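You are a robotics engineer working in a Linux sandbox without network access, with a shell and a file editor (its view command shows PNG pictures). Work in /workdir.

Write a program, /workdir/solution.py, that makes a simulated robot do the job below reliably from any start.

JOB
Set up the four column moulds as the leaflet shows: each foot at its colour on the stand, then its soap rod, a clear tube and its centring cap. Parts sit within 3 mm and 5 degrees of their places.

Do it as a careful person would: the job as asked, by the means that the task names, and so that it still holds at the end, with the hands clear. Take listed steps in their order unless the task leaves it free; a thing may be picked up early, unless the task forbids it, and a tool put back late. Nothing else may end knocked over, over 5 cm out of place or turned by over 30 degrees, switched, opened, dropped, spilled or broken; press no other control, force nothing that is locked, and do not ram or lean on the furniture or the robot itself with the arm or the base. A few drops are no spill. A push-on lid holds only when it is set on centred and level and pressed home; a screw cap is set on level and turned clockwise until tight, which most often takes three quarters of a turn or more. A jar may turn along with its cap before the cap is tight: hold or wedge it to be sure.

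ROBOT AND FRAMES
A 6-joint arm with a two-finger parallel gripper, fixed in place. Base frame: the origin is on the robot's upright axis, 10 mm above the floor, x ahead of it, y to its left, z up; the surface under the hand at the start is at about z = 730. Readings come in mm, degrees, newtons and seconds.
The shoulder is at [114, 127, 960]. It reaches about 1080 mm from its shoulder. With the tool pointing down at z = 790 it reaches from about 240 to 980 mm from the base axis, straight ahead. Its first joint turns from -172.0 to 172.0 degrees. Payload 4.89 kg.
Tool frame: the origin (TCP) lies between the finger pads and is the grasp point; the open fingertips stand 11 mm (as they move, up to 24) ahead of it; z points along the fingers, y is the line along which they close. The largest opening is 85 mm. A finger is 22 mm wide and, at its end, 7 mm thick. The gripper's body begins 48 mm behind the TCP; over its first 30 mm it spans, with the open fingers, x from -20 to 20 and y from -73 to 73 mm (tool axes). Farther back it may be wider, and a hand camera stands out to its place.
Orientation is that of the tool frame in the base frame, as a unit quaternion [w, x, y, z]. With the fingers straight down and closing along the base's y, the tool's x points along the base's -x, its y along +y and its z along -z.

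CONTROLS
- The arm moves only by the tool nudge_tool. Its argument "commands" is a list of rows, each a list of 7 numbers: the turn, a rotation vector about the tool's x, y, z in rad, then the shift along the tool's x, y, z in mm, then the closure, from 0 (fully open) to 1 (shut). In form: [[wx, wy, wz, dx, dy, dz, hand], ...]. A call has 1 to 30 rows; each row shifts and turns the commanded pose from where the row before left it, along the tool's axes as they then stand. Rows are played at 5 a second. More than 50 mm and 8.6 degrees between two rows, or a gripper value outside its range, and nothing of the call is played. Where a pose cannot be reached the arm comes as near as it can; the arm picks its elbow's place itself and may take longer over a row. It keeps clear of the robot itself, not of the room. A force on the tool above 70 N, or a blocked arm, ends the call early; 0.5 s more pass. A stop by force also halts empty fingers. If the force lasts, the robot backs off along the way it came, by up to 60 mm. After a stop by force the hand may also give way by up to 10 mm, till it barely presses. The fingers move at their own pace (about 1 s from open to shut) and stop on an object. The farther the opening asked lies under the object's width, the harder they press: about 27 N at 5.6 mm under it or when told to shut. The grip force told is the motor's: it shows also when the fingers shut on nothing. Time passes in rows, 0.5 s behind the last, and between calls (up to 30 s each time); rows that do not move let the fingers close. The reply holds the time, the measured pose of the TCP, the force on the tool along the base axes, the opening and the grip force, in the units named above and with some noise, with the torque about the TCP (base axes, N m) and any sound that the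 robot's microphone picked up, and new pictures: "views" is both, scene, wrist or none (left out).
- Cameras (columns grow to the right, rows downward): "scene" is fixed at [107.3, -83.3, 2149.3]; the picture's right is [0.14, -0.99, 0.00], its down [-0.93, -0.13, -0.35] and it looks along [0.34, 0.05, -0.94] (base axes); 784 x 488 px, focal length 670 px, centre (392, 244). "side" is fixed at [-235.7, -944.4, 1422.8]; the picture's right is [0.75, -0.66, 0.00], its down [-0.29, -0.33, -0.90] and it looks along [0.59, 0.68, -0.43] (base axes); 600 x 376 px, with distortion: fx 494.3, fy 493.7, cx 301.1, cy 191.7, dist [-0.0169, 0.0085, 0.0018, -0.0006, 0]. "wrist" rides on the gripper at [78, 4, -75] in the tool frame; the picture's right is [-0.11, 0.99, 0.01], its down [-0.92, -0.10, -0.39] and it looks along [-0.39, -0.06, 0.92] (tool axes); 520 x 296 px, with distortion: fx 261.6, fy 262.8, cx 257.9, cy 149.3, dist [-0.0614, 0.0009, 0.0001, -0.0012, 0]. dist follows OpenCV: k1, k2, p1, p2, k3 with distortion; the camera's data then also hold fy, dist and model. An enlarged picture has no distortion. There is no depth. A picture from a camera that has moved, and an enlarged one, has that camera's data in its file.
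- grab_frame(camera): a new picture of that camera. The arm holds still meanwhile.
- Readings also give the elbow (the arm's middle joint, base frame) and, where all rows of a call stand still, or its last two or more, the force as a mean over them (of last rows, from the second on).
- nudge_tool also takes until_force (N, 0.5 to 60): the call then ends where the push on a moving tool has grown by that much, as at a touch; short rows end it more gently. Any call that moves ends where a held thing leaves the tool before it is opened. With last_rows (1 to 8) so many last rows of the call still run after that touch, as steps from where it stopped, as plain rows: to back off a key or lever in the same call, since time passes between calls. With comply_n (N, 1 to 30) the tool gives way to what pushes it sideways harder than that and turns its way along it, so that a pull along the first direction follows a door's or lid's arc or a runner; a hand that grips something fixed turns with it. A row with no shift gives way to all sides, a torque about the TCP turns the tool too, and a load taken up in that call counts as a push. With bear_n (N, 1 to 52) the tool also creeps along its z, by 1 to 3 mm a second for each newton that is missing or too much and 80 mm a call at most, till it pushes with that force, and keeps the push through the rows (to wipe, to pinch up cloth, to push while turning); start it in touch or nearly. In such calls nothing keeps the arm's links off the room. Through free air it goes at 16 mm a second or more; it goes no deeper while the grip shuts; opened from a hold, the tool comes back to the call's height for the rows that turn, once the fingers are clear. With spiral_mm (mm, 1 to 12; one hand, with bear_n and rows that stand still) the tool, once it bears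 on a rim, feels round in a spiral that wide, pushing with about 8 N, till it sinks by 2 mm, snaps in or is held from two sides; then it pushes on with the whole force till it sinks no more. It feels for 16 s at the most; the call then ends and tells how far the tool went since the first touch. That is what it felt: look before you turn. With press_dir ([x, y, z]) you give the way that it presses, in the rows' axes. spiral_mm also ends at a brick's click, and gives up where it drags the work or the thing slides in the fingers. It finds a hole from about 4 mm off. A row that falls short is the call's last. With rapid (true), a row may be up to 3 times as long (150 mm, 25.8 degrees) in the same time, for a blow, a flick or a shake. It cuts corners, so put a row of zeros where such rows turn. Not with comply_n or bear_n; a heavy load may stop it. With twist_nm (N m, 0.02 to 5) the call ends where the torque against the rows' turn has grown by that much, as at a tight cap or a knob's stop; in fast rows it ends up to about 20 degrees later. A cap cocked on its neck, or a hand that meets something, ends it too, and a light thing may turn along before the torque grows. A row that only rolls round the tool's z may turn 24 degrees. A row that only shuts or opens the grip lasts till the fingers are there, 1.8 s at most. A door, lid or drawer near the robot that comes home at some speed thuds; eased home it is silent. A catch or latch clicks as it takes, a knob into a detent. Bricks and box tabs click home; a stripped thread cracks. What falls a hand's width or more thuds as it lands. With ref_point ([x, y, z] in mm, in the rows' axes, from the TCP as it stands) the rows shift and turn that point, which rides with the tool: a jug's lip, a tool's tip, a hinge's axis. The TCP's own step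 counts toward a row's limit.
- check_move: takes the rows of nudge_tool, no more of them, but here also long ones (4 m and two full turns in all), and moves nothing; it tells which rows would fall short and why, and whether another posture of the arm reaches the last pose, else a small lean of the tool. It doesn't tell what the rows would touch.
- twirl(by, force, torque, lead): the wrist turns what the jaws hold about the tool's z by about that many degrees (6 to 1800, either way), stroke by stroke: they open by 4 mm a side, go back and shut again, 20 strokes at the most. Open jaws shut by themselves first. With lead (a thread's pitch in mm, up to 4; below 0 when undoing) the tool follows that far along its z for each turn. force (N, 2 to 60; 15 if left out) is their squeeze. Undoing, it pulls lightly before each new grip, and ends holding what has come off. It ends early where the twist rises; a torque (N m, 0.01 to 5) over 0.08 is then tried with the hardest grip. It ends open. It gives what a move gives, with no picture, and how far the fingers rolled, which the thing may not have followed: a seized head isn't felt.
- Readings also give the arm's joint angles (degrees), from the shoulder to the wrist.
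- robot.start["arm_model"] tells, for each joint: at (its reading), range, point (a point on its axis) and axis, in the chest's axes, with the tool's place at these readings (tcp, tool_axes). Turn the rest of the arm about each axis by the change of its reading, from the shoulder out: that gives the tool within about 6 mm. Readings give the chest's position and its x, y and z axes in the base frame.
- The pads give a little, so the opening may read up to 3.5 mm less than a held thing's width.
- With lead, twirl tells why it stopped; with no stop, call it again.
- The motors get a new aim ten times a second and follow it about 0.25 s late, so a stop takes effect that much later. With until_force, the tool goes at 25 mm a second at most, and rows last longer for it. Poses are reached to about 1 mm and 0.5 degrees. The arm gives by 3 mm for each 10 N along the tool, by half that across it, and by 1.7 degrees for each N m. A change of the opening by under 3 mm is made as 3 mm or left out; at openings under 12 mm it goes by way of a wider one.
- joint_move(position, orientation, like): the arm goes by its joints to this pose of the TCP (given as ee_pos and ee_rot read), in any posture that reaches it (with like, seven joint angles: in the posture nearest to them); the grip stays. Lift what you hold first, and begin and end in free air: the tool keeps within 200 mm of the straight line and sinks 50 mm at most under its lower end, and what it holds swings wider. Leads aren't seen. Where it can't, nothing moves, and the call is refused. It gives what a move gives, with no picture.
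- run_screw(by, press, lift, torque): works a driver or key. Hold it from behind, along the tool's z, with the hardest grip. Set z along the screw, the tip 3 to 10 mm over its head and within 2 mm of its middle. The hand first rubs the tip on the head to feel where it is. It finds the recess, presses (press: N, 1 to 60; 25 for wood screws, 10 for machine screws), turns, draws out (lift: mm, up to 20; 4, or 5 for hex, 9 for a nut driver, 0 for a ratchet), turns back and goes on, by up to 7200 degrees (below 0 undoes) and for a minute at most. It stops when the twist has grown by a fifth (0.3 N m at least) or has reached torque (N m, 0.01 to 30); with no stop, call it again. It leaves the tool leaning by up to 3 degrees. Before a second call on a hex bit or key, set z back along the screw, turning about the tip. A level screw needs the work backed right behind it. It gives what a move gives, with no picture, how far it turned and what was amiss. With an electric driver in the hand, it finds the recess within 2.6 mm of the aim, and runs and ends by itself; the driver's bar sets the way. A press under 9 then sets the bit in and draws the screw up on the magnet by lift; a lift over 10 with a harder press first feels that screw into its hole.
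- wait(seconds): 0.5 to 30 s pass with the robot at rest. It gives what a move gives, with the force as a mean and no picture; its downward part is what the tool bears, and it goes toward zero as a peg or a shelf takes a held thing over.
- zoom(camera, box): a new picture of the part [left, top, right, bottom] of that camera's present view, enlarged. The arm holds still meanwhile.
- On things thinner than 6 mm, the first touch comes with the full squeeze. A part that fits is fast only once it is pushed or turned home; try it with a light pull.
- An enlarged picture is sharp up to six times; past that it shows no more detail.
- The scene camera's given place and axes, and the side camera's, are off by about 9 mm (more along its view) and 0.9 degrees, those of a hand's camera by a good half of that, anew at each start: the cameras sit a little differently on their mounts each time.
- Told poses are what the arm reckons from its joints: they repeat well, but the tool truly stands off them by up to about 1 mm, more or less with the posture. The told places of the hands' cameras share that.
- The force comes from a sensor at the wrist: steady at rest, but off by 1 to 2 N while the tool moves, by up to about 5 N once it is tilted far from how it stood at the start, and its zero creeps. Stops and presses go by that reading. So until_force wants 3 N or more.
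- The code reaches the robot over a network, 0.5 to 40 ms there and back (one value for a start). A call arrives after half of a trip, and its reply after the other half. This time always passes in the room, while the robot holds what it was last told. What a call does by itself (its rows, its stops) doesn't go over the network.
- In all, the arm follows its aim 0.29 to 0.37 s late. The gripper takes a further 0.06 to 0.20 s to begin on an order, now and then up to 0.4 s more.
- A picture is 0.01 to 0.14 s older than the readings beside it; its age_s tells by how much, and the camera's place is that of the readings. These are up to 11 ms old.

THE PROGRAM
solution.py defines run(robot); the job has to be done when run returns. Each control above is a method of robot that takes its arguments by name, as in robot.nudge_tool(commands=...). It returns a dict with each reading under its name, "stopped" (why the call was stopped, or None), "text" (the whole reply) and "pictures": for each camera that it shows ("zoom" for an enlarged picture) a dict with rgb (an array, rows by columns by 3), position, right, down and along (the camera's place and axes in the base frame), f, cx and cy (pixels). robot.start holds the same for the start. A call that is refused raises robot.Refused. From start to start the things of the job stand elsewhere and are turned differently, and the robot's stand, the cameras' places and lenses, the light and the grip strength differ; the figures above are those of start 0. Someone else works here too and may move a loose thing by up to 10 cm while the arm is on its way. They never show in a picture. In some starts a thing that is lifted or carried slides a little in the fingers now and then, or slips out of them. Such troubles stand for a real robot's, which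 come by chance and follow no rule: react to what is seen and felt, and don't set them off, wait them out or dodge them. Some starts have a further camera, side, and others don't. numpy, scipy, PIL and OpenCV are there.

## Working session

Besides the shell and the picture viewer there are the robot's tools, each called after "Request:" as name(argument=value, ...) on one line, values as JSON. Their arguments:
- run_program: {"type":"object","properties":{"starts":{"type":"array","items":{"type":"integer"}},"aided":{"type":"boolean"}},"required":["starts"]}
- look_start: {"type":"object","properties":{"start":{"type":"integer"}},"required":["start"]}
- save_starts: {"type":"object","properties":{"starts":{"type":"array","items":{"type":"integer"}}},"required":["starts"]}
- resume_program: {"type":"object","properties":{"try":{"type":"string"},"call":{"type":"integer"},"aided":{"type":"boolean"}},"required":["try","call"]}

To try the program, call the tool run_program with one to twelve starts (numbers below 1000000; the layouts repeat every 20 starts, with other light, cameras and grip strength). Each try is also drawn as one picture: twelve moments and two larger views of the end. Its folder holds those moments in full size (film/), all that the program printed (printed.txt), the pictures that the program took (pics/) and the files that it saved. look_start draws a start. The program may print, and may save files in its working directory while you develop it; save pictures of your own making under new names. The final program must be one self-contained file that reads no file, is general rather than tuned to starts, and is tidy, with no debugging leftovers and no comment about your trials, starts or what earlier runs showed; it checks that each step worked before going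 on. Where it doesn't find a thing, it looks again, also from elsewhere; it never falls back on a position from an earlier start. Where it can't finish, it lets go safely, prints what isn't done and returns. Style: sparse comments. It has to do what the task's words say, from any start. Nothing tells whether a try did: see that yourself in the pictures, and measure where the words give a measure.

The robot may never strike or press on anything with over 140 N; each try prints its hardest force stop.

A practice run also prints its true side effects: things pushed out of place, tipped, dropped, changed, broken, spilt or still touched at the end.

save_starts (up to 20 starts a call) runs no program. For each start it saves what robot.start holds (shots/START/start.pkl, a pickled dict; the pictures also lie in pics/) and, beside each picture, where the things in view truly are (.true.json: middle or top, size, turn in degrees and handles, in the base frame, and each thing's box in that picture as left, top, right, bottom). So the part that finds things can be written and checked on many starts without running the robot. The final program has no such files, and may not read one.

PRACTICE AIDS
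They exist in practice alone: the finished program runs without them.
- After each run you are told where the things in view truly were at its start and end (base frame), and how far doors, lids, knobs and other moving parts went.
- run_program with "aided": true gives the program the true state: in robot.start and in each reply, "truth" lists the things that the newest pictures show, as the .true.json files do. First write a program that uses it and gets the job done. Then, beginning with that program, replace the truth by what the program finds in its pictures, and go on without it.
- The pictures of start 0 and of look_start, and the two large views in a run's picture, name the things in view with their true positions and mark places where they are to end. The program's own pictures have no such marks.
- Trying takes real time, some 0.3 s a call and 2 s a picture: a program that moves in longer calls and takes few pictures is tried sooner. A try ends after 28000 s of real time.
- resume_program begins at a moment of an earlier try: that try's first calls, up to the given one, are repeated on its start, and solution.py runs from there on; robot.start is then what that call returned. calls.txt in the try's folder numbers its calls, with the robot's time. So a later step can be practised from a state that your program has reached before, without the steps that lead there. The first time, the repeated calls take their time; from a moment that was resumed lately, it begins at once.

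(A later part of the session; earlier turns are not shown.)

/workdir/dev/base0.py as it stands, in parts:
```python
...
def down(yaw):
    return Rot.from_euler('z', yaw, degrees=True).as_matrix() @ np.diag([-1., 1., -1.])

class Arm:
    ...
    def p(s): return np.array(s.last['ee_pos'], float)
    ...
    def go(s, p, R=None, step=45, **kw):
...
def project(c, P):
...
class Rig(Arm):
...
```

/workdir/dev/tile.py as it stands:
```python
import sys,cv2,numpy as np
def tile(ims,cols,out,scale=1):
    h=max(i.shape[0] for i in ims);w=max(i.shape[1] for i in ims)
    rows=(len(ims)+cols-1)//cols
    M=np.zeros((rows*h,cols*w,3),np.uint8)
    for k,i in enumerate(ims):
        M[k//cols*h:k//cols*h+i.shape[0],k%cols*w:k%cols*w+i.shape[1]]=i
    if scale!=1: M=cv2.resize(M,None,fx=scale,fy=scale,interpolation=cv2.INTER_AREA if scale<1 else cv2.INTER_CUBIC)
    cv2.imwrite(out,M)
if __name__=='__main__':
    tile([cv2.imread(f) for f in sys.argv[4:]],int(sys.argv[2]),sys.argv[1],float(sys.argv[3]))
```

```bash
cd /workdir; sed "s/'size'[^]]*], //; s/'name': //; s/: the force on.*got//" runs/005_start8/printed.txt | sed -n 9,56p | cut -c1-140; cp runs/005_start8/data.pkl dev/e8.pkl;  python3 -c "
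import pickle,sys
sys.path.insert(0,'dev')
from tile import tile
D,_=pickle.load(open('dev/e8.pkl','rb'))
tile([d['pic']['rgb'][:,:,::-1] for d in D],4,f'my/t.png',.75)
"
```

```text
     {'yellow mould foot', 'centre': [588.0, -291.0, 816.0], 'yaw': 162.0, 'tilt': 0, 'foot_top_z': [798.0, 833.0]}
in [588.5, -291.0, 806.9] [   0.4    -0.4  -108.07] [0.9, -0.4, 0.2] [0.04, 0.06, 0.0] 44.1 38.9 stopped in row 10 22.4 []
     {'yellow mould foot', 'centre': [589.0, -291.0, 780.0], 'yaw': 162.0, 'tilt': 0, 'foot_top_z': [763.0, 797.0]}
w [588.5, -291.0, 807.0] [   0.4    -0.27 -108.07] [0.5, -0.5, -0.1] [0.03, 0.06, -0.01] 44.1 38.9 None 23.4 []
press [588.9, -290.5, 801.4] [   0.4    -0.4  -107.98] [1.0, -0.3, 1.5] [0.03, 0.07, 0.04] 44.1 38.8 stopped in row 7 25.3 []
     {'yellow mould foot', 'centre': [589.0, -291.0, 774.0], 'yaw': 162.0, 'tilt': 0, 'foot_top_z': [757.0, 791.0]}
press [589.0, -290.5, 801.4] [   0.4    -0.4  -107.98] [0.7, -0.3, 1.1] [0.06, 0.07, 0.01] 44.1 38.8 stopped in row 4 26.5 []
     {'yellow mould foot', 'centre': [589.0, -291.0, 774.0], 'yaw': 162.0, 'tilt': 0, 'foot_top_z': [757.0, 791.0]}
grip [588.8, -290.3, 801.3] [   0.13    0.13 -107.98] [0.0, -0.3, 0.5] [0.03, 0.01, 0.0] 55.7 0.2 None 28.6 []
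     {'yellow mould foot', 'centre': [589.0, -291.0, 774.0], 'yaw': 162.0, 'tilt': 0, 'foot_top_z': [757.0, 791.0]}
grip [389.2, -410.3, 980.2] [ 0.51  0.13 90.81] [0.6, -0.4, 0.4] [0.07, 0.1, -0.01] 40.3 0.1 None 37.3 []
down [388.7, -410.9, 864.7] [ 0.38  0.51 91.46] [0.2, -0.3, 0.7] [0.03, 0.03, 0.01] 40.3 0.0 None 40.9 []
grip [388.7, -411.0, 864.9] [ 0.26  0.38 91.46] [0.3, -0.4, 0.9] [0.06, 0.05, 0.02] 25.2 37.8 None 42.9 []
     {'yellow soap star rod', 'centre': [390.0, -411.0, 809.0], 'yaw': -53.0, 'tilt': 1, 'foot_top_z': [755.0, 864.0]}
up [388.9, -410.4, 980.6] [ 0.    0.   90.97] [0.0, -0.2, -0.4] [0.03, 0.0, -0.02] 25.2 37.9 None 44.1 []
     {'yellow soap star rod', 'centre': [391.0, -410.0, 925.0], 'yaw': -54.0, 'tilt': 1, 'foot_top_z': [871.0, 979.0]}
over [587.9, -291.0, 919.5] [  0.24   0.12 -53.74] [0.0, -0.3, 0.5] [0.04, 0.0, 0.0] 25.2 37.3 None 50.2 []
     {'yellow soap star rod', 'centre': [586.0, -292.0, 868.0], 'yaw': 162.0, 'tilt': 0, 'foot_top_z': [814.0, 922.0]}
in [588.8, -290.8, 882.9] [  0.    -0.59 -53.74] [0.5, 0.1, 1.9] [-0.04, -0.04, 0.0] 25.2 37.5 stopped in row 10 52.8 []
     {'yellow soap star rod', 'centre': [587.0, -292.0, 831.0], 'yaw': 162.0, 'tilt': 0, 'foot_top_z': [777.0, 885.0]}
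w [588.7, -290.6, 883.1] [ -0.12  -0.48 -54.26] [1.8, -0.1, 1.1] [0.09, -0.3, 0.03] 25.2 37.5 None 53.8 []
press [588.8, -290.7, 882.9] [  0.    -0.59 -54.1 ] [0.6, -0.7, 1.5] [0.1, -0.05, 0.02] 25.2 37.5 stopped in row 4 55.2 []
     {'yellow soap star rod', 'centre': [587.0, -292.0, 831.0], 'yaw': 162.0, 'tilt': 0, 'foot_top_z': [777.0, 885.0]}
press [588.8, -290.9, 882.9] [  0.    -0.48 -54.1 ] [0.8, -1.0, 1.4] [0.15, 0.08, 0.0] 25.2 38.2 stopped in row 4 56.6 []
     {'yellow soap star rod', 'centre': [587.0, -293.0, 831.0], 'yaw': 162.0, 'tilt': 0, 'foot_top_z': [777.0, 885.0]}
grip [587.8, -291.1, 882.9] [  0.    -0.12 -54.1 ] [0.5, -1.1, 0.7] [0.16, 0.07, 0.0] 36.8 0.1 None 58.6 []
     {'yellow soap star rod', 'centre': [588.0, -292.0, 831.0], 'yaw': 162.0, 'tilt': 0, 'foot_top_z': [777.0, 885.0]}
grip [582.1, -521.5, 979.4] [-0.23  0.11 -0.34] [-0.1, -0.1, 0.7] [0.02, 0.0, 0.0] 66.7 0.0 None 63.9 []
down [582.2, -521.2, 842.5] [0.   0.11 0.11] [-0.1, -0.5, 0.8] [0.07, 0.0, 0.02] 66.7 0.0 None 67.7 []
grip [582.2, -521.3, 842.7] [0.   0.11 0.11] [-0.1, -1.0, 3.2] [0.1, -0.01, 0.01] 50.5 29.0 None 69.8 []
     {'clear mould tube', 'centre': [582.0, -521.0, 797.0], 'yaw': -75.0, 'tilt': 0, 'foot_top_z': [752.0, 842.0]}
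up [581.5, -520.6, 979.7] [ 0.34 -0.34 -0.34] [0.3, 0.0, 0.1] [-0.01, 0.05, -0.02] 50.5 29.3 None 71.2 []
     {'clear mould tube', 'centre': [581.0, -521.0, 934.0], 'yaw': -76.0, 'tilt': 0, 'foot_top_z': [889.0, 979.0]}
over [587.8, -290.4, 973.9] [   0.27   -0.   -108.3 ] [0.1, -0.6, 0.3] [0.07, 0.0, 0.02] 50.5 29.2 None 76.0 []
     {'clear mould tube', 'centre': [588.0, -290.0, 929.0], 'yaw': 176.0, 'tilt': 0, 'foot_top_z': [883.0, 974.0]}
in [587.9, -291.0, 867.8] [  -0.27   -0.27 -108.3 ] [0.8, -0.6, 1.6] [0.07, 0.03, 0.01] 50.5 29.5 stopped in row 23 81.3 []
     {'clear mould tube', 'centre': [588.0, -291.0, 822.0], 'yaw': 176.0, 'tilt': 0, 'foot_top_z': [777.0, 867.0]}
w [587.9, -291.0, 867.8] [  -0.27   -0.27 -108.3 ] [0.8, -0.4, 1.1] [0.06, 0.04, 0.01] 50.5 29.1 None 82.3 []
press [587.9, -291.2, 867.8] [  -0.13   -0.13 -108.3 ] [0.8, -0.4, 1.2] [0.07, 0.02, 0.01] 50.5 28.8 stopped in row 4 83.7 []
     {'clear mould tube', 'centre': [588.0, -291.0, 822.0], 'yaw': 176.0, 'tilt': 0, 'foot_top_z': [777.0, 867.0]}
press [587.9, -291.1, 867.7] [  -0.13   -0.13 -108.3 ] [0.5, -0.1, 1.5] [0.08, -0.04, 0.01] 50.5 29.3 stopped in row 4 85.0 []
     {'clear mould tube', 'centre': [588.0, -291.0, 822.0], 'yaw': 176.0, 'tilt': 0, 'foot_top_z': [777.0, 867.0]}
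grip [587.9, -291.2, 867.8] [  -0.13   -0.13 -108.3 ] [0.4, -0.4, 0.8] [0.06, 0.05, 0.0] 63.2 0.0 None 87.0 []
     {'clear mould tube', 'centre': [588.0, -291.0, 822.0], 'yaw': 176.0, 'tilt': 0, 'foot_top_z': [777.0, 867.0]}
grip [385.2, 177.5, 980.2] [  0.12   0.   -69.89] [0.2, -0.4, 0.4] [0.07, 0.01, 0.0] 74.5 0.1 None 94.8 []
down [385.1, 177.3, 773.3] [ -0.12   0.12 -69.89] [0.8, -0.3, 0.8] [0.04, 0.11, 0.01] 74.5 0.0 None 98.9 []
grip [385.9, 177.1, 773.5] [ -0.12   0.12 -69.89] [0.3, -0.3, 0.4] [0.06, 0.05, 0.0] 58.0 29.5 None 100.9 []
     {'yellow centring cap', 'centre': [386.0, 176.0, 760.0], 'yaw': -160.0, 'tilt': 0, 'foot_top_z': [752.0, 768.0]}
```

View /workdir/my/t.png

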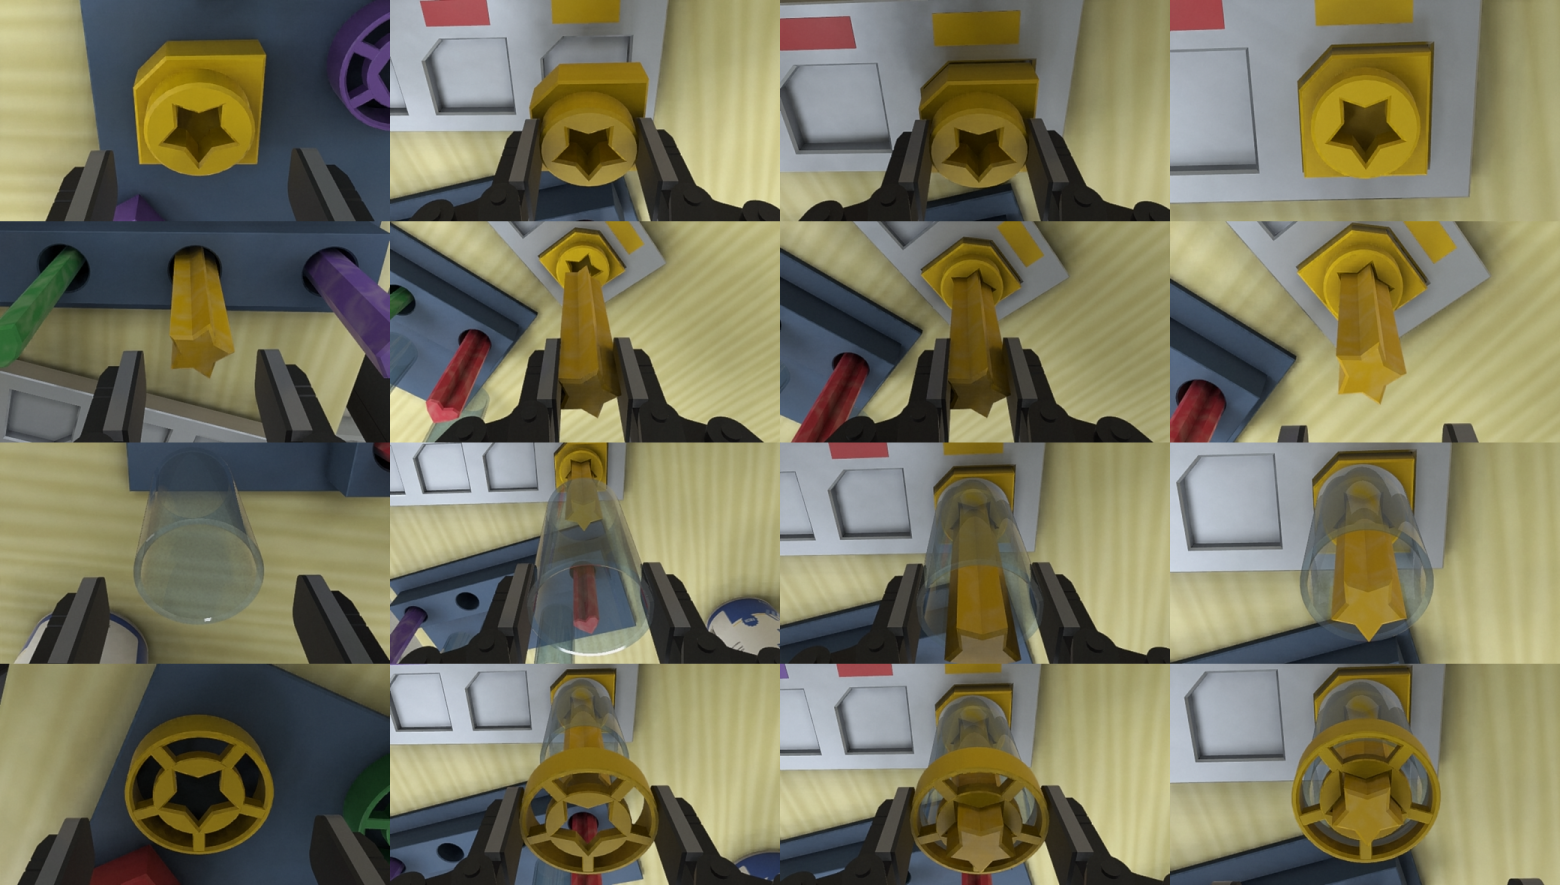

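```bash
cd /workdir
cat dev/base0.py > solution.py; cat >> solution.py <<'EOF'
def run(robot):
    a = Rig(robot)
    strip=lambda r:r['pictures']['zoom']
    out=dict(start=robot.start,scene=[],wrist=[])
    a.go([*a.p[:2],1085]); a.go([400,min(a.p[1],-250),1085],down(0)); a.go([220,-450,1085],down(0))
    r=robot.grab_frame(camera='scene'); c=r['pictures']['scene']; out['whole']=c; out['truth']=r['truth']
    k=np.linalg.norm(c['position']-[600,-80,750])/c['f']/.68
    X,Y=np.meshgrid(np.arange(270,941,20),np.arange(-610,461,20))
    u=project(c,np.c_[X.ravel(),Y.ravel(),X.ravel()*0+780]); u=u[(u>0).all(1)&(u<[784,488]).all(1)]
    size=np.array([784,488])/k; lo,hi=u.min(0),u.max(0); n=np.ceil((hi-lo-size*.06)/(size*.94)).astype(int)
    for x in np.linspace(lo[0],hi[0]-size[0],n[0]):
        for y in np.linspace(lo[1],hi[1]-size[1],n[1]):
            if ((u>[x,y])&(u<size+[x,y])).all(1).sum()>3:
                out['scene'].append(strip(robot.zoom(camera='scene',box=[float(v) for v in (x,y,x+size[0],y+size[1])])))
    for x,y in ((480,-420),(520,-130),(480,170)):
        a.go([x,y,1085],down(0)); a.last=robot.wait(seconds=.5)
        r=robot.zoom(camera='wrist',box=[0,0,520,296]); out['truth']+=r['truth']
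        w=[strip(r)]
        if y<-400:
            for bx in (0,245):
                for by in (0,139): w.append(strip(robot.zoom(camera='wrist',box=[bx,by,bx+275,by+157])))
        out['wrist'].append(w)
    if abs(robot.start['ee_pos'][0]-287.2)<.2:
        s=robot.start['pictures']['side']; P=np.array([480,-250,1000.]); v=P+[0,0,60]-s['position']; v/=np.linalg.norm(v)
        z=np.array([0,0,-1.]); z-=v*(z@v); z/=np.linalg.norm(z); out['hand']=[]
        for R,h in ((np.c_[v,np.cross(z,v),z],0),(np.c_[v,np.cross(z,v),z],.3),(np.c_[v,np.cross(z,v),z],.7),(np.c_[np.cross(v,z),v,z],.3)):
            a.hand=h; a.go(P,R); a.go(P,R); a.last=robot.wait(seconds=1); u=project(s,P-70*z)[0]
            out['hand'].append((strip(robot.zoom(camera='side',box=[int(u[0]-90),int(u[1]-56),int(u[0]+90),int(u[1]+56)])),a.p,a.R,a.last['gripper_width']))
    print(len(out['scene']),round(k,1))
    pickle.dump(out, open('data.pkl','wb'))
EOF
```

```text
(no output)
```

Request:
run_program(starts=[8,2,10,4,7,16,18,3], aided=true)

```text
start 8: the program ran to its end; ended at 34 s after 42 calls; force stops 0; side effects: none; picture: runs/006_start8/film.png
truly, at the start (base frame, mm): column mould stand middle [481.0, -247.0, 755.0], turned 162.0 degrees; yellow mould foot middle [549.0, 60.0, 769.0], turned -96.0 degrees; yellow soap star rod middle [389.0, -411.0, 809.0], turned -53.0 degrees; clear mould tube middle [314.0, -509.0, 797.0], turned 76.0 degrees; yellow centring cap middle [386.0, 177.0, 760.0], turned -160.0 degrees; red mould foot middle [379.0, 97.0, 769.0], turned 48.0 degrees; red soap heart rod middle [550.0, -417.0, 809.0], turned 0.0 degrees; clear mould tube middle [384.0, -496.0, 797.0], turned 6.0 degrees; red centring cap middle [672.0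, 225.0, 757.0], turned 21.0 degrees; purple mould foot middle [644.0, 11.0, 769.0], turned 118.0 degrees; purple soap hexagon rod middle [308.0, -410.0, 809.0], turned -2.0 degrees; clear mould tube middle [479.0, -504.0, 797.0], turned -118.0 degrees; purple centring cap middle [541.0, 149.0, 760.0], turned 29.0 degrees; green mould foot middle [466.0, 82.0, 769.0], turned -169.0 degrees; green soap leaf rod middle [468.0, -413.0, 809.0], turned 143.0 degrees; clear mould tube middle [582.0, -521.0, 797.0], turned -75.0 degrees
truly, at the end (base frame, mm): column mould stand middle [481.0, -247.0, 755.0], turned 162.0 degrees; yellow mould foot middle [549.0, 60.0, 769.0], turned -96.0 degrees; yellow soap star rod middle [389.0, -411.0, 809.0], turned -53.0 degrees; clear mould tube middle [314.0, -509.0, 797.0], turned 76.0 degrees; yellow centring cap middle [386.0, 177.0, 760.0], turned -160.0 degrees; red mould foot middle [379.0, 97.0, 769.0], turned 48.0 degrees; red soap heart rod middle [550.0, -417.0, 809.0], turned 0.0 degrees; clear mould tube middle [384.0, -496.0, 797.0], turned 6.0 degrees; red centring cap middle [672.0, 225.0, 757.0], turned 21.0 degrees; purple mould foot middle [644.0, 11.0, 769.0], turned 118.0 degrees; purple soap hexagon rod middle [308.0, -410.0, 809.0], turned -2.0 degrees; clear mould tube middle [479.0, -504.0, 797.0], turned -118.0 degrees; purple centring cap middle [541.0, 149.0, 760.0], turned 29.0 degrees; green mould foot middle [466.0, 82.0, 769.0], turned -169.0 degrees; green soap leaf rod middle [468.0, -413.0, 809.0], turned 143.0 degrees; clear mould tube middle [582.0, -521.0, 797.0], turned -75.0 degrees
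9 2.7

start 2: the program ran to its end; ended at 17 s after 26 calls; force stops 0; side effects: none; picture: runs/006_start2/film.png
truly, at the start (base frame, mm): column mould stand middle [593.0, -86.0, 742.0], turned 85.0 degrees; yellow mould foot middle [681.0, 243.0, 756.0], turned -142.0 degrees; yellow soap star rod middle [505.0, -300.0, 794.0], turned -25.0 degrees; clear mould tube middle [351.0, -431.0, 775.0], turned -110.0 degrees; yellow centring cap middle [429.0, 281.0, 748.0], turned -3.0 degrees; red mould foot middle [383.0, 128.0, 748.0], turned 88.0 degrees; red soap heart rod middle [655.0, -317.0, 794.0], turned -32.0 degrees; clear mould tube middle [500.0, -382.0, 782.0], turned -136.0 degrees; red centring cap middle [515.0, 291.0, 748.0], turned -22.0 degrees; purple mould foot middle [601.0, 215.0, 756.0], turned 81.0 degrees; purple soap hexagon rod middle [429.0, -294.0, 794.0], turned -157.0 degrees; clear mould tube middle [574.0, -390.0, 782.0], turned 171.0 degrees; purple centring cap middle [697.0, 327.0, 748.0], turned -100.0 degrees; green mould foot middle [522.0, 216.0, 756.0], turned 158.0 degrees; green soap leaf rod middle [579.0, -308.0, 794.0], turned -48.0 degrees; clear mould tube middle [721.0, -471.0, 756.0], turned 52.0 degrees
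truly, at the end (base frame, mm): column mould stand middle [593.0, -86.0, 742.0], turned 85.0 degrees; yellow mould foot middle [681.0, 243.0, 756.0], turned -142.0 degrees; yellow soap star rod middle [505.0, -300.0, 794.0], turned -25.0 degrees; clear mould tube middle [351.0, -431.0, 775.0], turned -110.0 degrees; yellow centring cap middle [429.0, 281.0, 748.0], turned -3.0 degrees; red mould foot middle [383.0, 128.0, 748.0], turned 88.0 degrees; red soap heart rod middle [655.0, -317.0, 794.0], turned -32.0 degrees; clear mould tube middle [500.0, -382.0, 782.0], turned -136.0 degrees; red centring cap middle [515.0, 291.0, 748.0], turned -22.0 degrees; purple mould foot middle [601.0, 215.0, 756.0], turned 81.0 degrees; purple soap hexagon rod middle [429.0, -294.0, 794.0], turned -157.0 degrees; clear mould tube middle [574.0, -390.0, 782.0], turned 171.0 degrees; purple centring cap middle [697.0, 327.0, 748.0], turned -100.0 degrees; green mould foot middle [522.0, 216.0, 756.0], turned 158.0 degrees; green soap leaf rod middle [579.0, -308.0, 794.0], turned -48.0 degrees; clear mould tube middle [721.0, -471.0, 756.0], turned 52.0 degrees
9 3.1

start 10: the program ran to its end; ended at 15 s after 29 calls; force stops 0; side effects: none; picture: runs/006_start10/film.png
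truly, at the start (base frame, mm): column mould stand middle [612.0, -137.0, 753.0], turned -6.0 degrees; yellow mould foot middle [572.0, 97.0, 767.0], turned 97.0 degrees; yellow soap star rod middle [532.0, -359.0, 805.0], turned -134.0 degrees; clear mould tube middle [459.0, -465.0, 794.0], turned -2.0 degrees; yellow centring cap middle [478.0, 150.0, 759.0], turned 105.0 degrees; red mould foot middle [482.0, 56.0, 767.0], turned -20.0 degrees; red soap heart rod middle [687.0, -354.0, 805.0], turned -38.0 degrees; clear mould tube middle [548.0, -481.0, 794.0], turned -7.0 degrees; red centring cap middle [747.0, 229.0, 759.0], turned 2.0 degrees; purple mould foot middle [773.0, 110.0, 767.0], turned -39.0 degrees; purple soap hexagon rod middle [454.0, -362.0, 805.0], turned -68.0 degrees; clear mould tube middle [617.0, -464.0, 794.0], turned -68.0 degrees; purple centring cap middle [567.0, 184.0, 759.0], turned -64.0 degrees; green mould foot middle [652.0, 131.0, 767.0], turned -155.0 degrees; green soap leaf rod middle [610.0, -356.0, 805.0], turned 43.0 degrees; clear mould tube middle [695.0, -457.0, 794.0], turned 17.0 degrees
truly, at the end (base frame, mm): column mould stand middle [612.0, -137.0, 753.0], turned -6.0 degrees; yellow mould foot middle [572.0, 97.0, 767.0], turned 97.0 degrees; yellow soap star rod middle [532.0, -359.0, 805.0], turned -134.0 degrees; clear mould tube middle [459.0, -465.0, 794.0], turned -2.0 degrees; yellow centring cap middle [478.0, 150.0, 759.0], turned 105.0 degrees; red mould foot middle [482.0, 56.0, 767.0], turned -20.0 degrees; red soap heart rod middle [687.0, -354.0, 805.0], turned -38.0 degrees; clear mould tube middle [548.0, -481.0, 794.0], turned -7.0 degrees; red centring cap middle [747.0, 229.0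, 759.0], turned 2.0 degrees; purple mould foot middle [773.0, 110.0, 767.0], turned -39.0 degrees; purple soap hexagon rod middle [454.0, -362.0, 805.0], turned -68.0 degrees; clear mould tube middle [617.0, -464.0, 794.0], turned -68.0 degrees; purple centring cap middle [567.0, 184.0, 759.0], turned -64.0 degrees; green mould foot middle [652.0, 131.0, 767.0], turned -155.0 degrees; green soap leaf rod middle [610.0, -356.0, 805.0], turned 43.0 degrees; clear mould tube middle [695.0, -457.0, 794.0], turned 17.0 degrees
12 3.9

start 4: the program ran to its end; ended at 18 s after 29 calls; force stops 0; side effects: none; picture: runs/006_start4/film.png
truly, at the start (base frame, mm): column mould stand middle [626.0, -129.0, 740.0], turned -13.0 degrees; yellow mould foot middle [571.0, 254.0, 754.0], turned -167.0 degrees; yellow soap star rod middle [543.0, -275.0, 791.0], turned 149.0 degrees; clear mould tube middle [439.0, -375.0, 780.0], turned 69.0 degrees; yellow centring cap middle [609.0, 339.0, 746.0], turned -71.0 degrees; red mould foot middle [491.0, 296.0, 754.0], turned 53.0 degrees; red soap heart rod middle [688.0, -314.0, 791.0], turned -54.0 degrees; clear mould tube middle [512.0, -352.0, 780.0], turned 125.0 degrees; red centring cap middle [705.0, 283.0, 746.0], turned 42.0 degrees; purple mould foot middle [665.0, 213.0, 754.0], turned -154.0 degrees; purple soap hexagon rod middle [472.0, -258.0, 791.0], turned 19.0 degrees; clear mould tube middle [584.0, -357.0, 780.0], turned 9.0 degrees; purple centring cap middle [547.0, 374.0, 746.0], turned -46.0 degrees; green mould foot middle [739.0, 175.0, 754.0], turned -119.0 degrees; green soap leaf rod middle [617.0, -295.0, 791.0], turned 92.0 degrees; clear mould tube middle [861.0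, -398.0, 772.0], turned -39.0 degrees
truly, at the end (base frame, mm): column mould stand middle [626.0, -129.0, 740.0], turned -13.0 degrees; yellow mould foot middle [571.0, 254.0, 754.0], turned -167.0 degrees; yellow soap star rod middle [543.0, -275.0, 791.0], turned 149.0 degrees; clear mould tube middle [439.0, -375.0, 780.0], turned 69.0 degrees; yellow centring cap middle [609.0, 339.0, 746.0], turned -71.0 degrees; red mould foot middle [491.0, 296.0, 754.0], turned 53.0 degrees; red soap heart rod middle [688.0, -314.0, 791.0], turned -54.0 degrees; clear mould tube middle [512.0, -352.0, 780.0], turned 125.0 degrees; red centring cap middle [705.0, 283.0, 746.0], turned 42.0 degrees; purple mould foot middle [665.0, 213.0, 754.0], turned -154.0 degrees; purple soap hexagon rod middle [472.0, -258.0, 791.0], turned 19.0 degrees; clear mould tube middle [584.0, -357.0, 780.0], turned 9.0 degrees; purple centring cap middle [547.0, 374.0, 746.0], turned -46.0 degrees; green mould foot middle [739.0, 175.0, 754.0], turned -119.0 degrees; green soap leaf rod middle [617.0, -295.0, 791.0], turned 92.0 degrees; clear mould tube middle [861.0, -398.0, 772.0], turned -39.0 degrees
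12 4.3

start 7: the program ran to its end; ended at 17 s after 26 calls; force stops 0; side effects: none; picture: runs/006_start7/film.png
truly, at the start (base frame, mm): column mould stand middle [637.0, -178.0, 748.0], turned -2.0 degrees; yellow mould foot middle [501.0, 123.0, 762.0], turned 174.0 degrees; yellow soap star rod middle [523.0, -363.0, 800.0], turned -148.0 degrees; clear mould tube middle [382.0, -480.0, 785.0], turned -84.0 degrees; yellow centring cap middle [466.0, 236.0, 753.0], turned 109.0 degrees; red mould foot middle [429.0, 84.0, 759.0], turned 150.0 degrees; red soap heart rod middle [672.0, -395.0, 800.0], turned -52.0 degrees; clear mould tube middle [488.0, -460.0, 789.0], turned 178.0 degrees; red centring cap middle [753.0, 187.0, 750.0], turned 169.0 degrees; purple mould foot middle [735.0, 13.0, 754.0], turned 72.0 degrees; purple soap hexagon rod middle [449.0, -347.0, 800.0], turned -104.0 degrees; clear mould tube middle [591.0, -492.0, 789.0], turned 131.0 degrees; purple centring cap middle [542.0, 191.0, 753.0], turned -51.0 degrees; green mould foot middle [573.0, 95.0, 762.0], turned -179.0 degrees; green soap leaf rod middle [598.0, -379.0, 800.0], turned 77.0 degrees; clear mould tube middle [767.0, -454.0, 781.0], turned 113.0 degrees
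truly, at the end (base frame, mm): column mould stand middle [637.0, -178.0, 748.0], turned -2.0 degrees; yellow mould foot middle [501.0, 123.0, 762.0], turned 174.0 degrees; yellow soap star rod middle [523.0, -363.0, 800.0], turned -148.0 degrees; clear mould tube middle [382.0, -480.0, 785.0], turned -84.0 degrees; yellow centring cap middle [466.0, 236.0, 753.0], turned 109.0 degrees; red mould foot middle [429.0, 84.0, 759.0], turned 150.0 degrees; red soap heart rod middle [672.0, -395.0, 800.0], turned -52.0 degrees; clear mould tube middle [488.0, -460.0, 789.0], turned 178.0 degrees; red centring cap middle [753.0, 187.0, 750.0], turned 169.0 degrees; purple mould foot middle [735.0, 13.0, 754.0], turned 72.0 degrees; purple soap hexagon rod middle [449.0, -347.0, 800.0], turned -104.0 degrees; clear mould tube middle [591.0, -492.0, 789.0], turned 131.0 degrees; purple centring cap middle [542.0, 191.0, 753.0], turned -51.0 degrees; green mould foot middle [573.0, 95.0, 762.0], turned -179.0 degrees; green soap leaf rod middle [598.0, -379.0, 800.0], turned 77.0 degrees; clear mould tube middle [767.0, -454.0, 781.0], turned 113.0 degrees
9 3.0

start 16: the program ran to its end; ended at 17 s after 26 calls; force stops 0; side effects: none; picture: runs/006_start16/film.png
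truly, at the start (base frame, mm): column mould stand middle [587.0, -134.0, 740.0], turned -69.0 degrees; yellow mould foot middle [544.0, 94.0, 754.0], turned 78.0 degrees; yellow soap star rod middle [579.0, -385.0, 791.0], turned -58.0 degrees; clear mould tube middle [458.0, -429.0, 780.0], turned -57.0 degrees; yellow centring cap middle [476.0, 252.0, 743.0], turned 105.0 degrees; red mould foot middle [475.0, 114.0, 754.0], turned 32.0 degrees; red soap heart rod middle [714.0, -439.0, 791.0], turned -80.0 degrees; clear mould tube middle [537.0, -487.0, 780.0], turned -93.0 degrees; red centring cap middle [565.0, 170.0, 746.0], turned -179.0 degrees; purple mould foot middle [787.0, 67.0, 746.0], turned 145.0 degrees; purple soap hexagon rod middle [508.0, -358.0, 791.0], turned 145.0 degrees; clear mould tube middle [603.0, -499.0, 780.0], turned -4.0 degrees; purple centring cap middle [652.0, 182.0, 746.0], turned -100.0 degrees; green mould foot middle [628.0, 108.0, 754.0], turned -139.0 degrees; green soap leaf rod middle [646.0, -412.0, 791.0], turned -7.0 degrees; clear mould tube middle [892.0, -419.0, 772.0], turned -58.0 degrees
truly, at the end (base frame, mm): column mould stand middle [587.0, -134.0, 740.0], turned -69.0 degrees; yellow mould foot middle [544.0, 94.0, 754.0], turned 78.0 degrees; yellow soap star rod middle [579.0, -385.0, 791.0], turned -58.0 degrees; clear mould tube middle [458.0, -429.0, 780.0], turned -57.0 degrees; yellow centring cap middle [476.0, 252.0, 743.0], turned 105.0 degrees; red mould foot middle [475.0, 114.0, 754.0], turned 32.0 degrees; red soap heart rod middle [714.0, -439.0, 791.0], turned -80.0 degrees; clear mould tube middle [537.0, -487.0, 780.0], turned -93.0 degrees; red centring cap middle [565.0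, 170.0, 746.0], turned -179.0 degrees; purple mould foot middle [787.0, 67.0, 746.0], turned 145.0 degrees; purple soap hexagon rod middle [508.0, -358.0, 791.0], turned 145.0 degrees; clear mould tube middle [603.0, -499.0, 780.0], turned -4.0 degrees; purple centring cap middle [652.0, 182.0, 746.0], turned -100.0 degrees; green mould foot middle [628.0, 108.0, 754.0], turned -139.0 degrees; green soap leaf rod middle [646.0, -412.0, 791.0], turned -7.0 degrees; clear mould tube middle [892.0, -419.0, 772.0], turned -58.0 degrees
9 3.2

start 18: the program ran to its end; ended at 14 s after 26 calls; force stops 0; side effects: none; picture: runs/006_start18/film.png
truly, at the start (base frame, mm): column mould stand middle [666.0, -23.0, 756.0], turned -179.0 degrees; yellow mould foot middle [668.0, 217.0, 769.0], turned -169.0 degrees; yellow soap star rod middle [626.0, -236.0, 807.0], turned -119.0 degrees; clear mould tube middle [539.0, -326.0, 796.0], turned 158.0 degrees; yellow centring cap middle [693.0, 357.0, 761.0], turned 140.0 degrees; red mould foot middle [468.0, 173.0, 769.0], turned 18.0 degrees; red soap heart rod middle [777.0, -239.0, 807.0], turned -38.0 degrees; clear mould tube middle [628.0, -401.0, 792.0], turned -8.0 degrees; red centring cap middle [546.0, 279.0, 761.0], turned 143.0 degrees; purple mould foot middle [772.0, 158.0, 762.0], turned 162.0 degrees; purple soap hexagon rod middle [550.0, -235.0, 807.0], turned 113.0 degrees; clear mould tube middle [645.0, -307.0, 796.0], turned -102.0 degrees; purple centring cap middle [637.0, 305.0, 761.0], turned 107.0 degrees; green mould foot middle [567.0, 204.0, 769.0], turned -21.0 degrees; green soap leaf rod middle [702.0, -237.0, 807.0], turned 61.0 degrees; clear mould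 tube middle [729.0, -319.0, 796.0], turned 59.0 degrees
truly, at the end (base frame, mm): column mould stand middle [666.0, -23.0, 756.0], turned -179.0 degrees; yellow mould foot middle [668.0, 217.0, 769.0], turned -169.0 degrees; yellow soap star rod middle [626.0, -236.0, 807.0], turned -119.0 degrees; clear mould tube middle [539.0, -326.0, 796.0], turned 158.0 degrees; yellow centring cap middle [693.0, 357.0, 761.0], turned 140.0 degrees; red mould foot middle [468.0, 173.0, 769.0], turned 18.0 degrees; red soap heart rod middle [777.0, -239.0, 807.0], turned -38.0 degrees; clear mould tube middle [628.0, -401.0, 792.0], turned -8.0 degrees; red centring cap middle [546.0, 279.0, 761.0], turned 143.0 degrees; purple mould foot middle [772.0, 158.0, 762.0], turned 162.0 degrees; purple soap hexagon rod middle [550.0, -235.0, 807.0], turned 113.0 degrees; clear mould tube middle [645.0, -307.0, 796.0], turned -102.0 degrees; purple centring cap middle [637.0, 305.0, 761.0], turned 107.0 degrees; green mould foot middle [567.0, 204.0, 769.0], turned -21.0 degrees; green soap leaf rod middle [702.0, -237.0, 807.0], turned 61.0 degrees; clear mould tube middle [729.0, -319.0, 796.0], turned 59.0 degrees
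9 3.5

start 3: the program ran to its end; ended at 18 s after 26 calls; force stops 0; side effects: none; picture: runs/006_start3/film.png
truly, at the start (base frame, mm): column mould stand middle [630.0, -149.0, 756.0], turned -87.0 degrees; yellow mould foot middle [625.0, 117.0, 770.0], turned -25.0 degrees; yellow soap star rod middle [629.0, -409.0, 808.0], turned 160.0 degrees; clear mould tube middle [519.0, -548.0, 793.0], turned 140.0 degrees; yellow centring cap middle [738.0, 198.0, 761.0], turned 44.0 degrees; red mould foot middle [525.0, 98.0, 770.0], turned -145.0 degrees; red soap heart rod middle [779.0, -440.0, 808.0], turned -51.0 degrees; clear mould tube middle [623.0, -502.0, 797.0], turned 13.0 degrees; red centring cap middle [553.0, 186.0, 761.0], turned -74.0 degrees; purple mould foot middle [819.0, -20.0, 762.0], turned 41.0 degrees; purple soap hexagon rod middle [556.0, -395.0, 808.0], turned 77.0 degrees; clear mould tube middle [715.0, -550.0, 797.0], turned 16.0 degrees; purple centring cap middle [809.0, 226.0, 761.0], turned -132.0 degrees; green mould foot middle [709.0, 103.0, 770.0], turned -136.0 degrees; green soap leaf rod middle [705.0, -425.0, 808.0], turned -106.0 degrees; clear mould tube middle [762.0, -502.0, 797.0], turned 158.0 degrees
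truly, at the end (base frame, mm): column mould stand middle [630.0, -149.0, 756.0], turned -87.0 degrees; yellow mould foot middle [625.0, 117.0, 770.0], turned -25.0 degrees; yellow soap star rod middle [629.0, -409.0, 808.0], turned 160.0 degrees; clear mould tube middle [519.0, -548.0, 793.0], turned 140.0 degrees; yellow centring cap middle [738.0, 198.0, 761.0], turned 44.0 degrees; red mould foot middle [525.0, 98.0, 770.0], turned -145.0 degrees; red soap heart rod middle [779.0, -440.0, 808.0], turned -51.0 degrees; clear mould tube middle [623.0, -502.0, 797.0], turned 13.0 degrees; red centring cap middle [553.0, 186.0, 761.0], turned -74.0 degrees; purple mould foot middle [819.0, -20.0, 762.0], turned 41.0 degrees; purple soap hexagon rod middle [556.0, -395.0, 808.0], turned 77.0 degrees; clear mould tube middle [715.0, -550.0, 797.0], turned 16.0 degrees; purple centring cap middle [809.0, 226.0, 761.0], turned -132.0 degrees; green mould foot middle [709.0, 103.0, 770.0], turned -136.0 degrees; green soap leaf rod middle [705.0, -425.0, 808.0], turned -106.0 degrees; clear mould tube middle [762.0, -502.0, 797.0], turned 158.0 degrees
9 3.0
```

```bash
cd /workdir; mkdir -p dev/sv; for i in 8 2 10 4 7 16 18 3; do cp runs/006_start$i/data.pkl dev/sv/$i.pkl; done
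cat > dev/hand0.py <<'EOF'
import pickle,sys,cv2,numpy as np
sys.path.insert(0,'dev')
from tile import tile
from base0 import project
d=pickle.load(open('dev/sv/8.pkl','rb')); ims=[]
for k,(c,p,R,w) in enumerate(d['hand']):
    A,Z=np.meshgrid(np.arange(-90,130,.5),np.arange(-190,50,.5)); ax=R[:,1] if k<3 else R[:,0]
    if k<3: A=A-20
    P=p+A[...,None]*ax+Z[...,None]*R[:,2]; u=project(c,P.reshape(-1,3)).reshape(*A.shape,2).astype(np.float32)
    im=cv2.remap(np.ascontiguousarray(c['rgb'][:,:,::-1]),u[...,0],u[...,1],cv2.INTER_CUBIC); im=(255*(im/255)**.6).astype(np.uint8)
    im[(A%10==0)&(Z%10==0)]=(0,0,255); im[((A%50==0)&(Z%2==0))|((Z%50==0)&(A%2==0))]=(255,0,0); im[((A==0)|(Z==0))]=(0,255,0)
    ims.append(im); print(w)
tile(ims,4,'my/t.png')
EOF
python3 dev/hand0.py
```

```text
85.3
59.2
25.2
59.2
```

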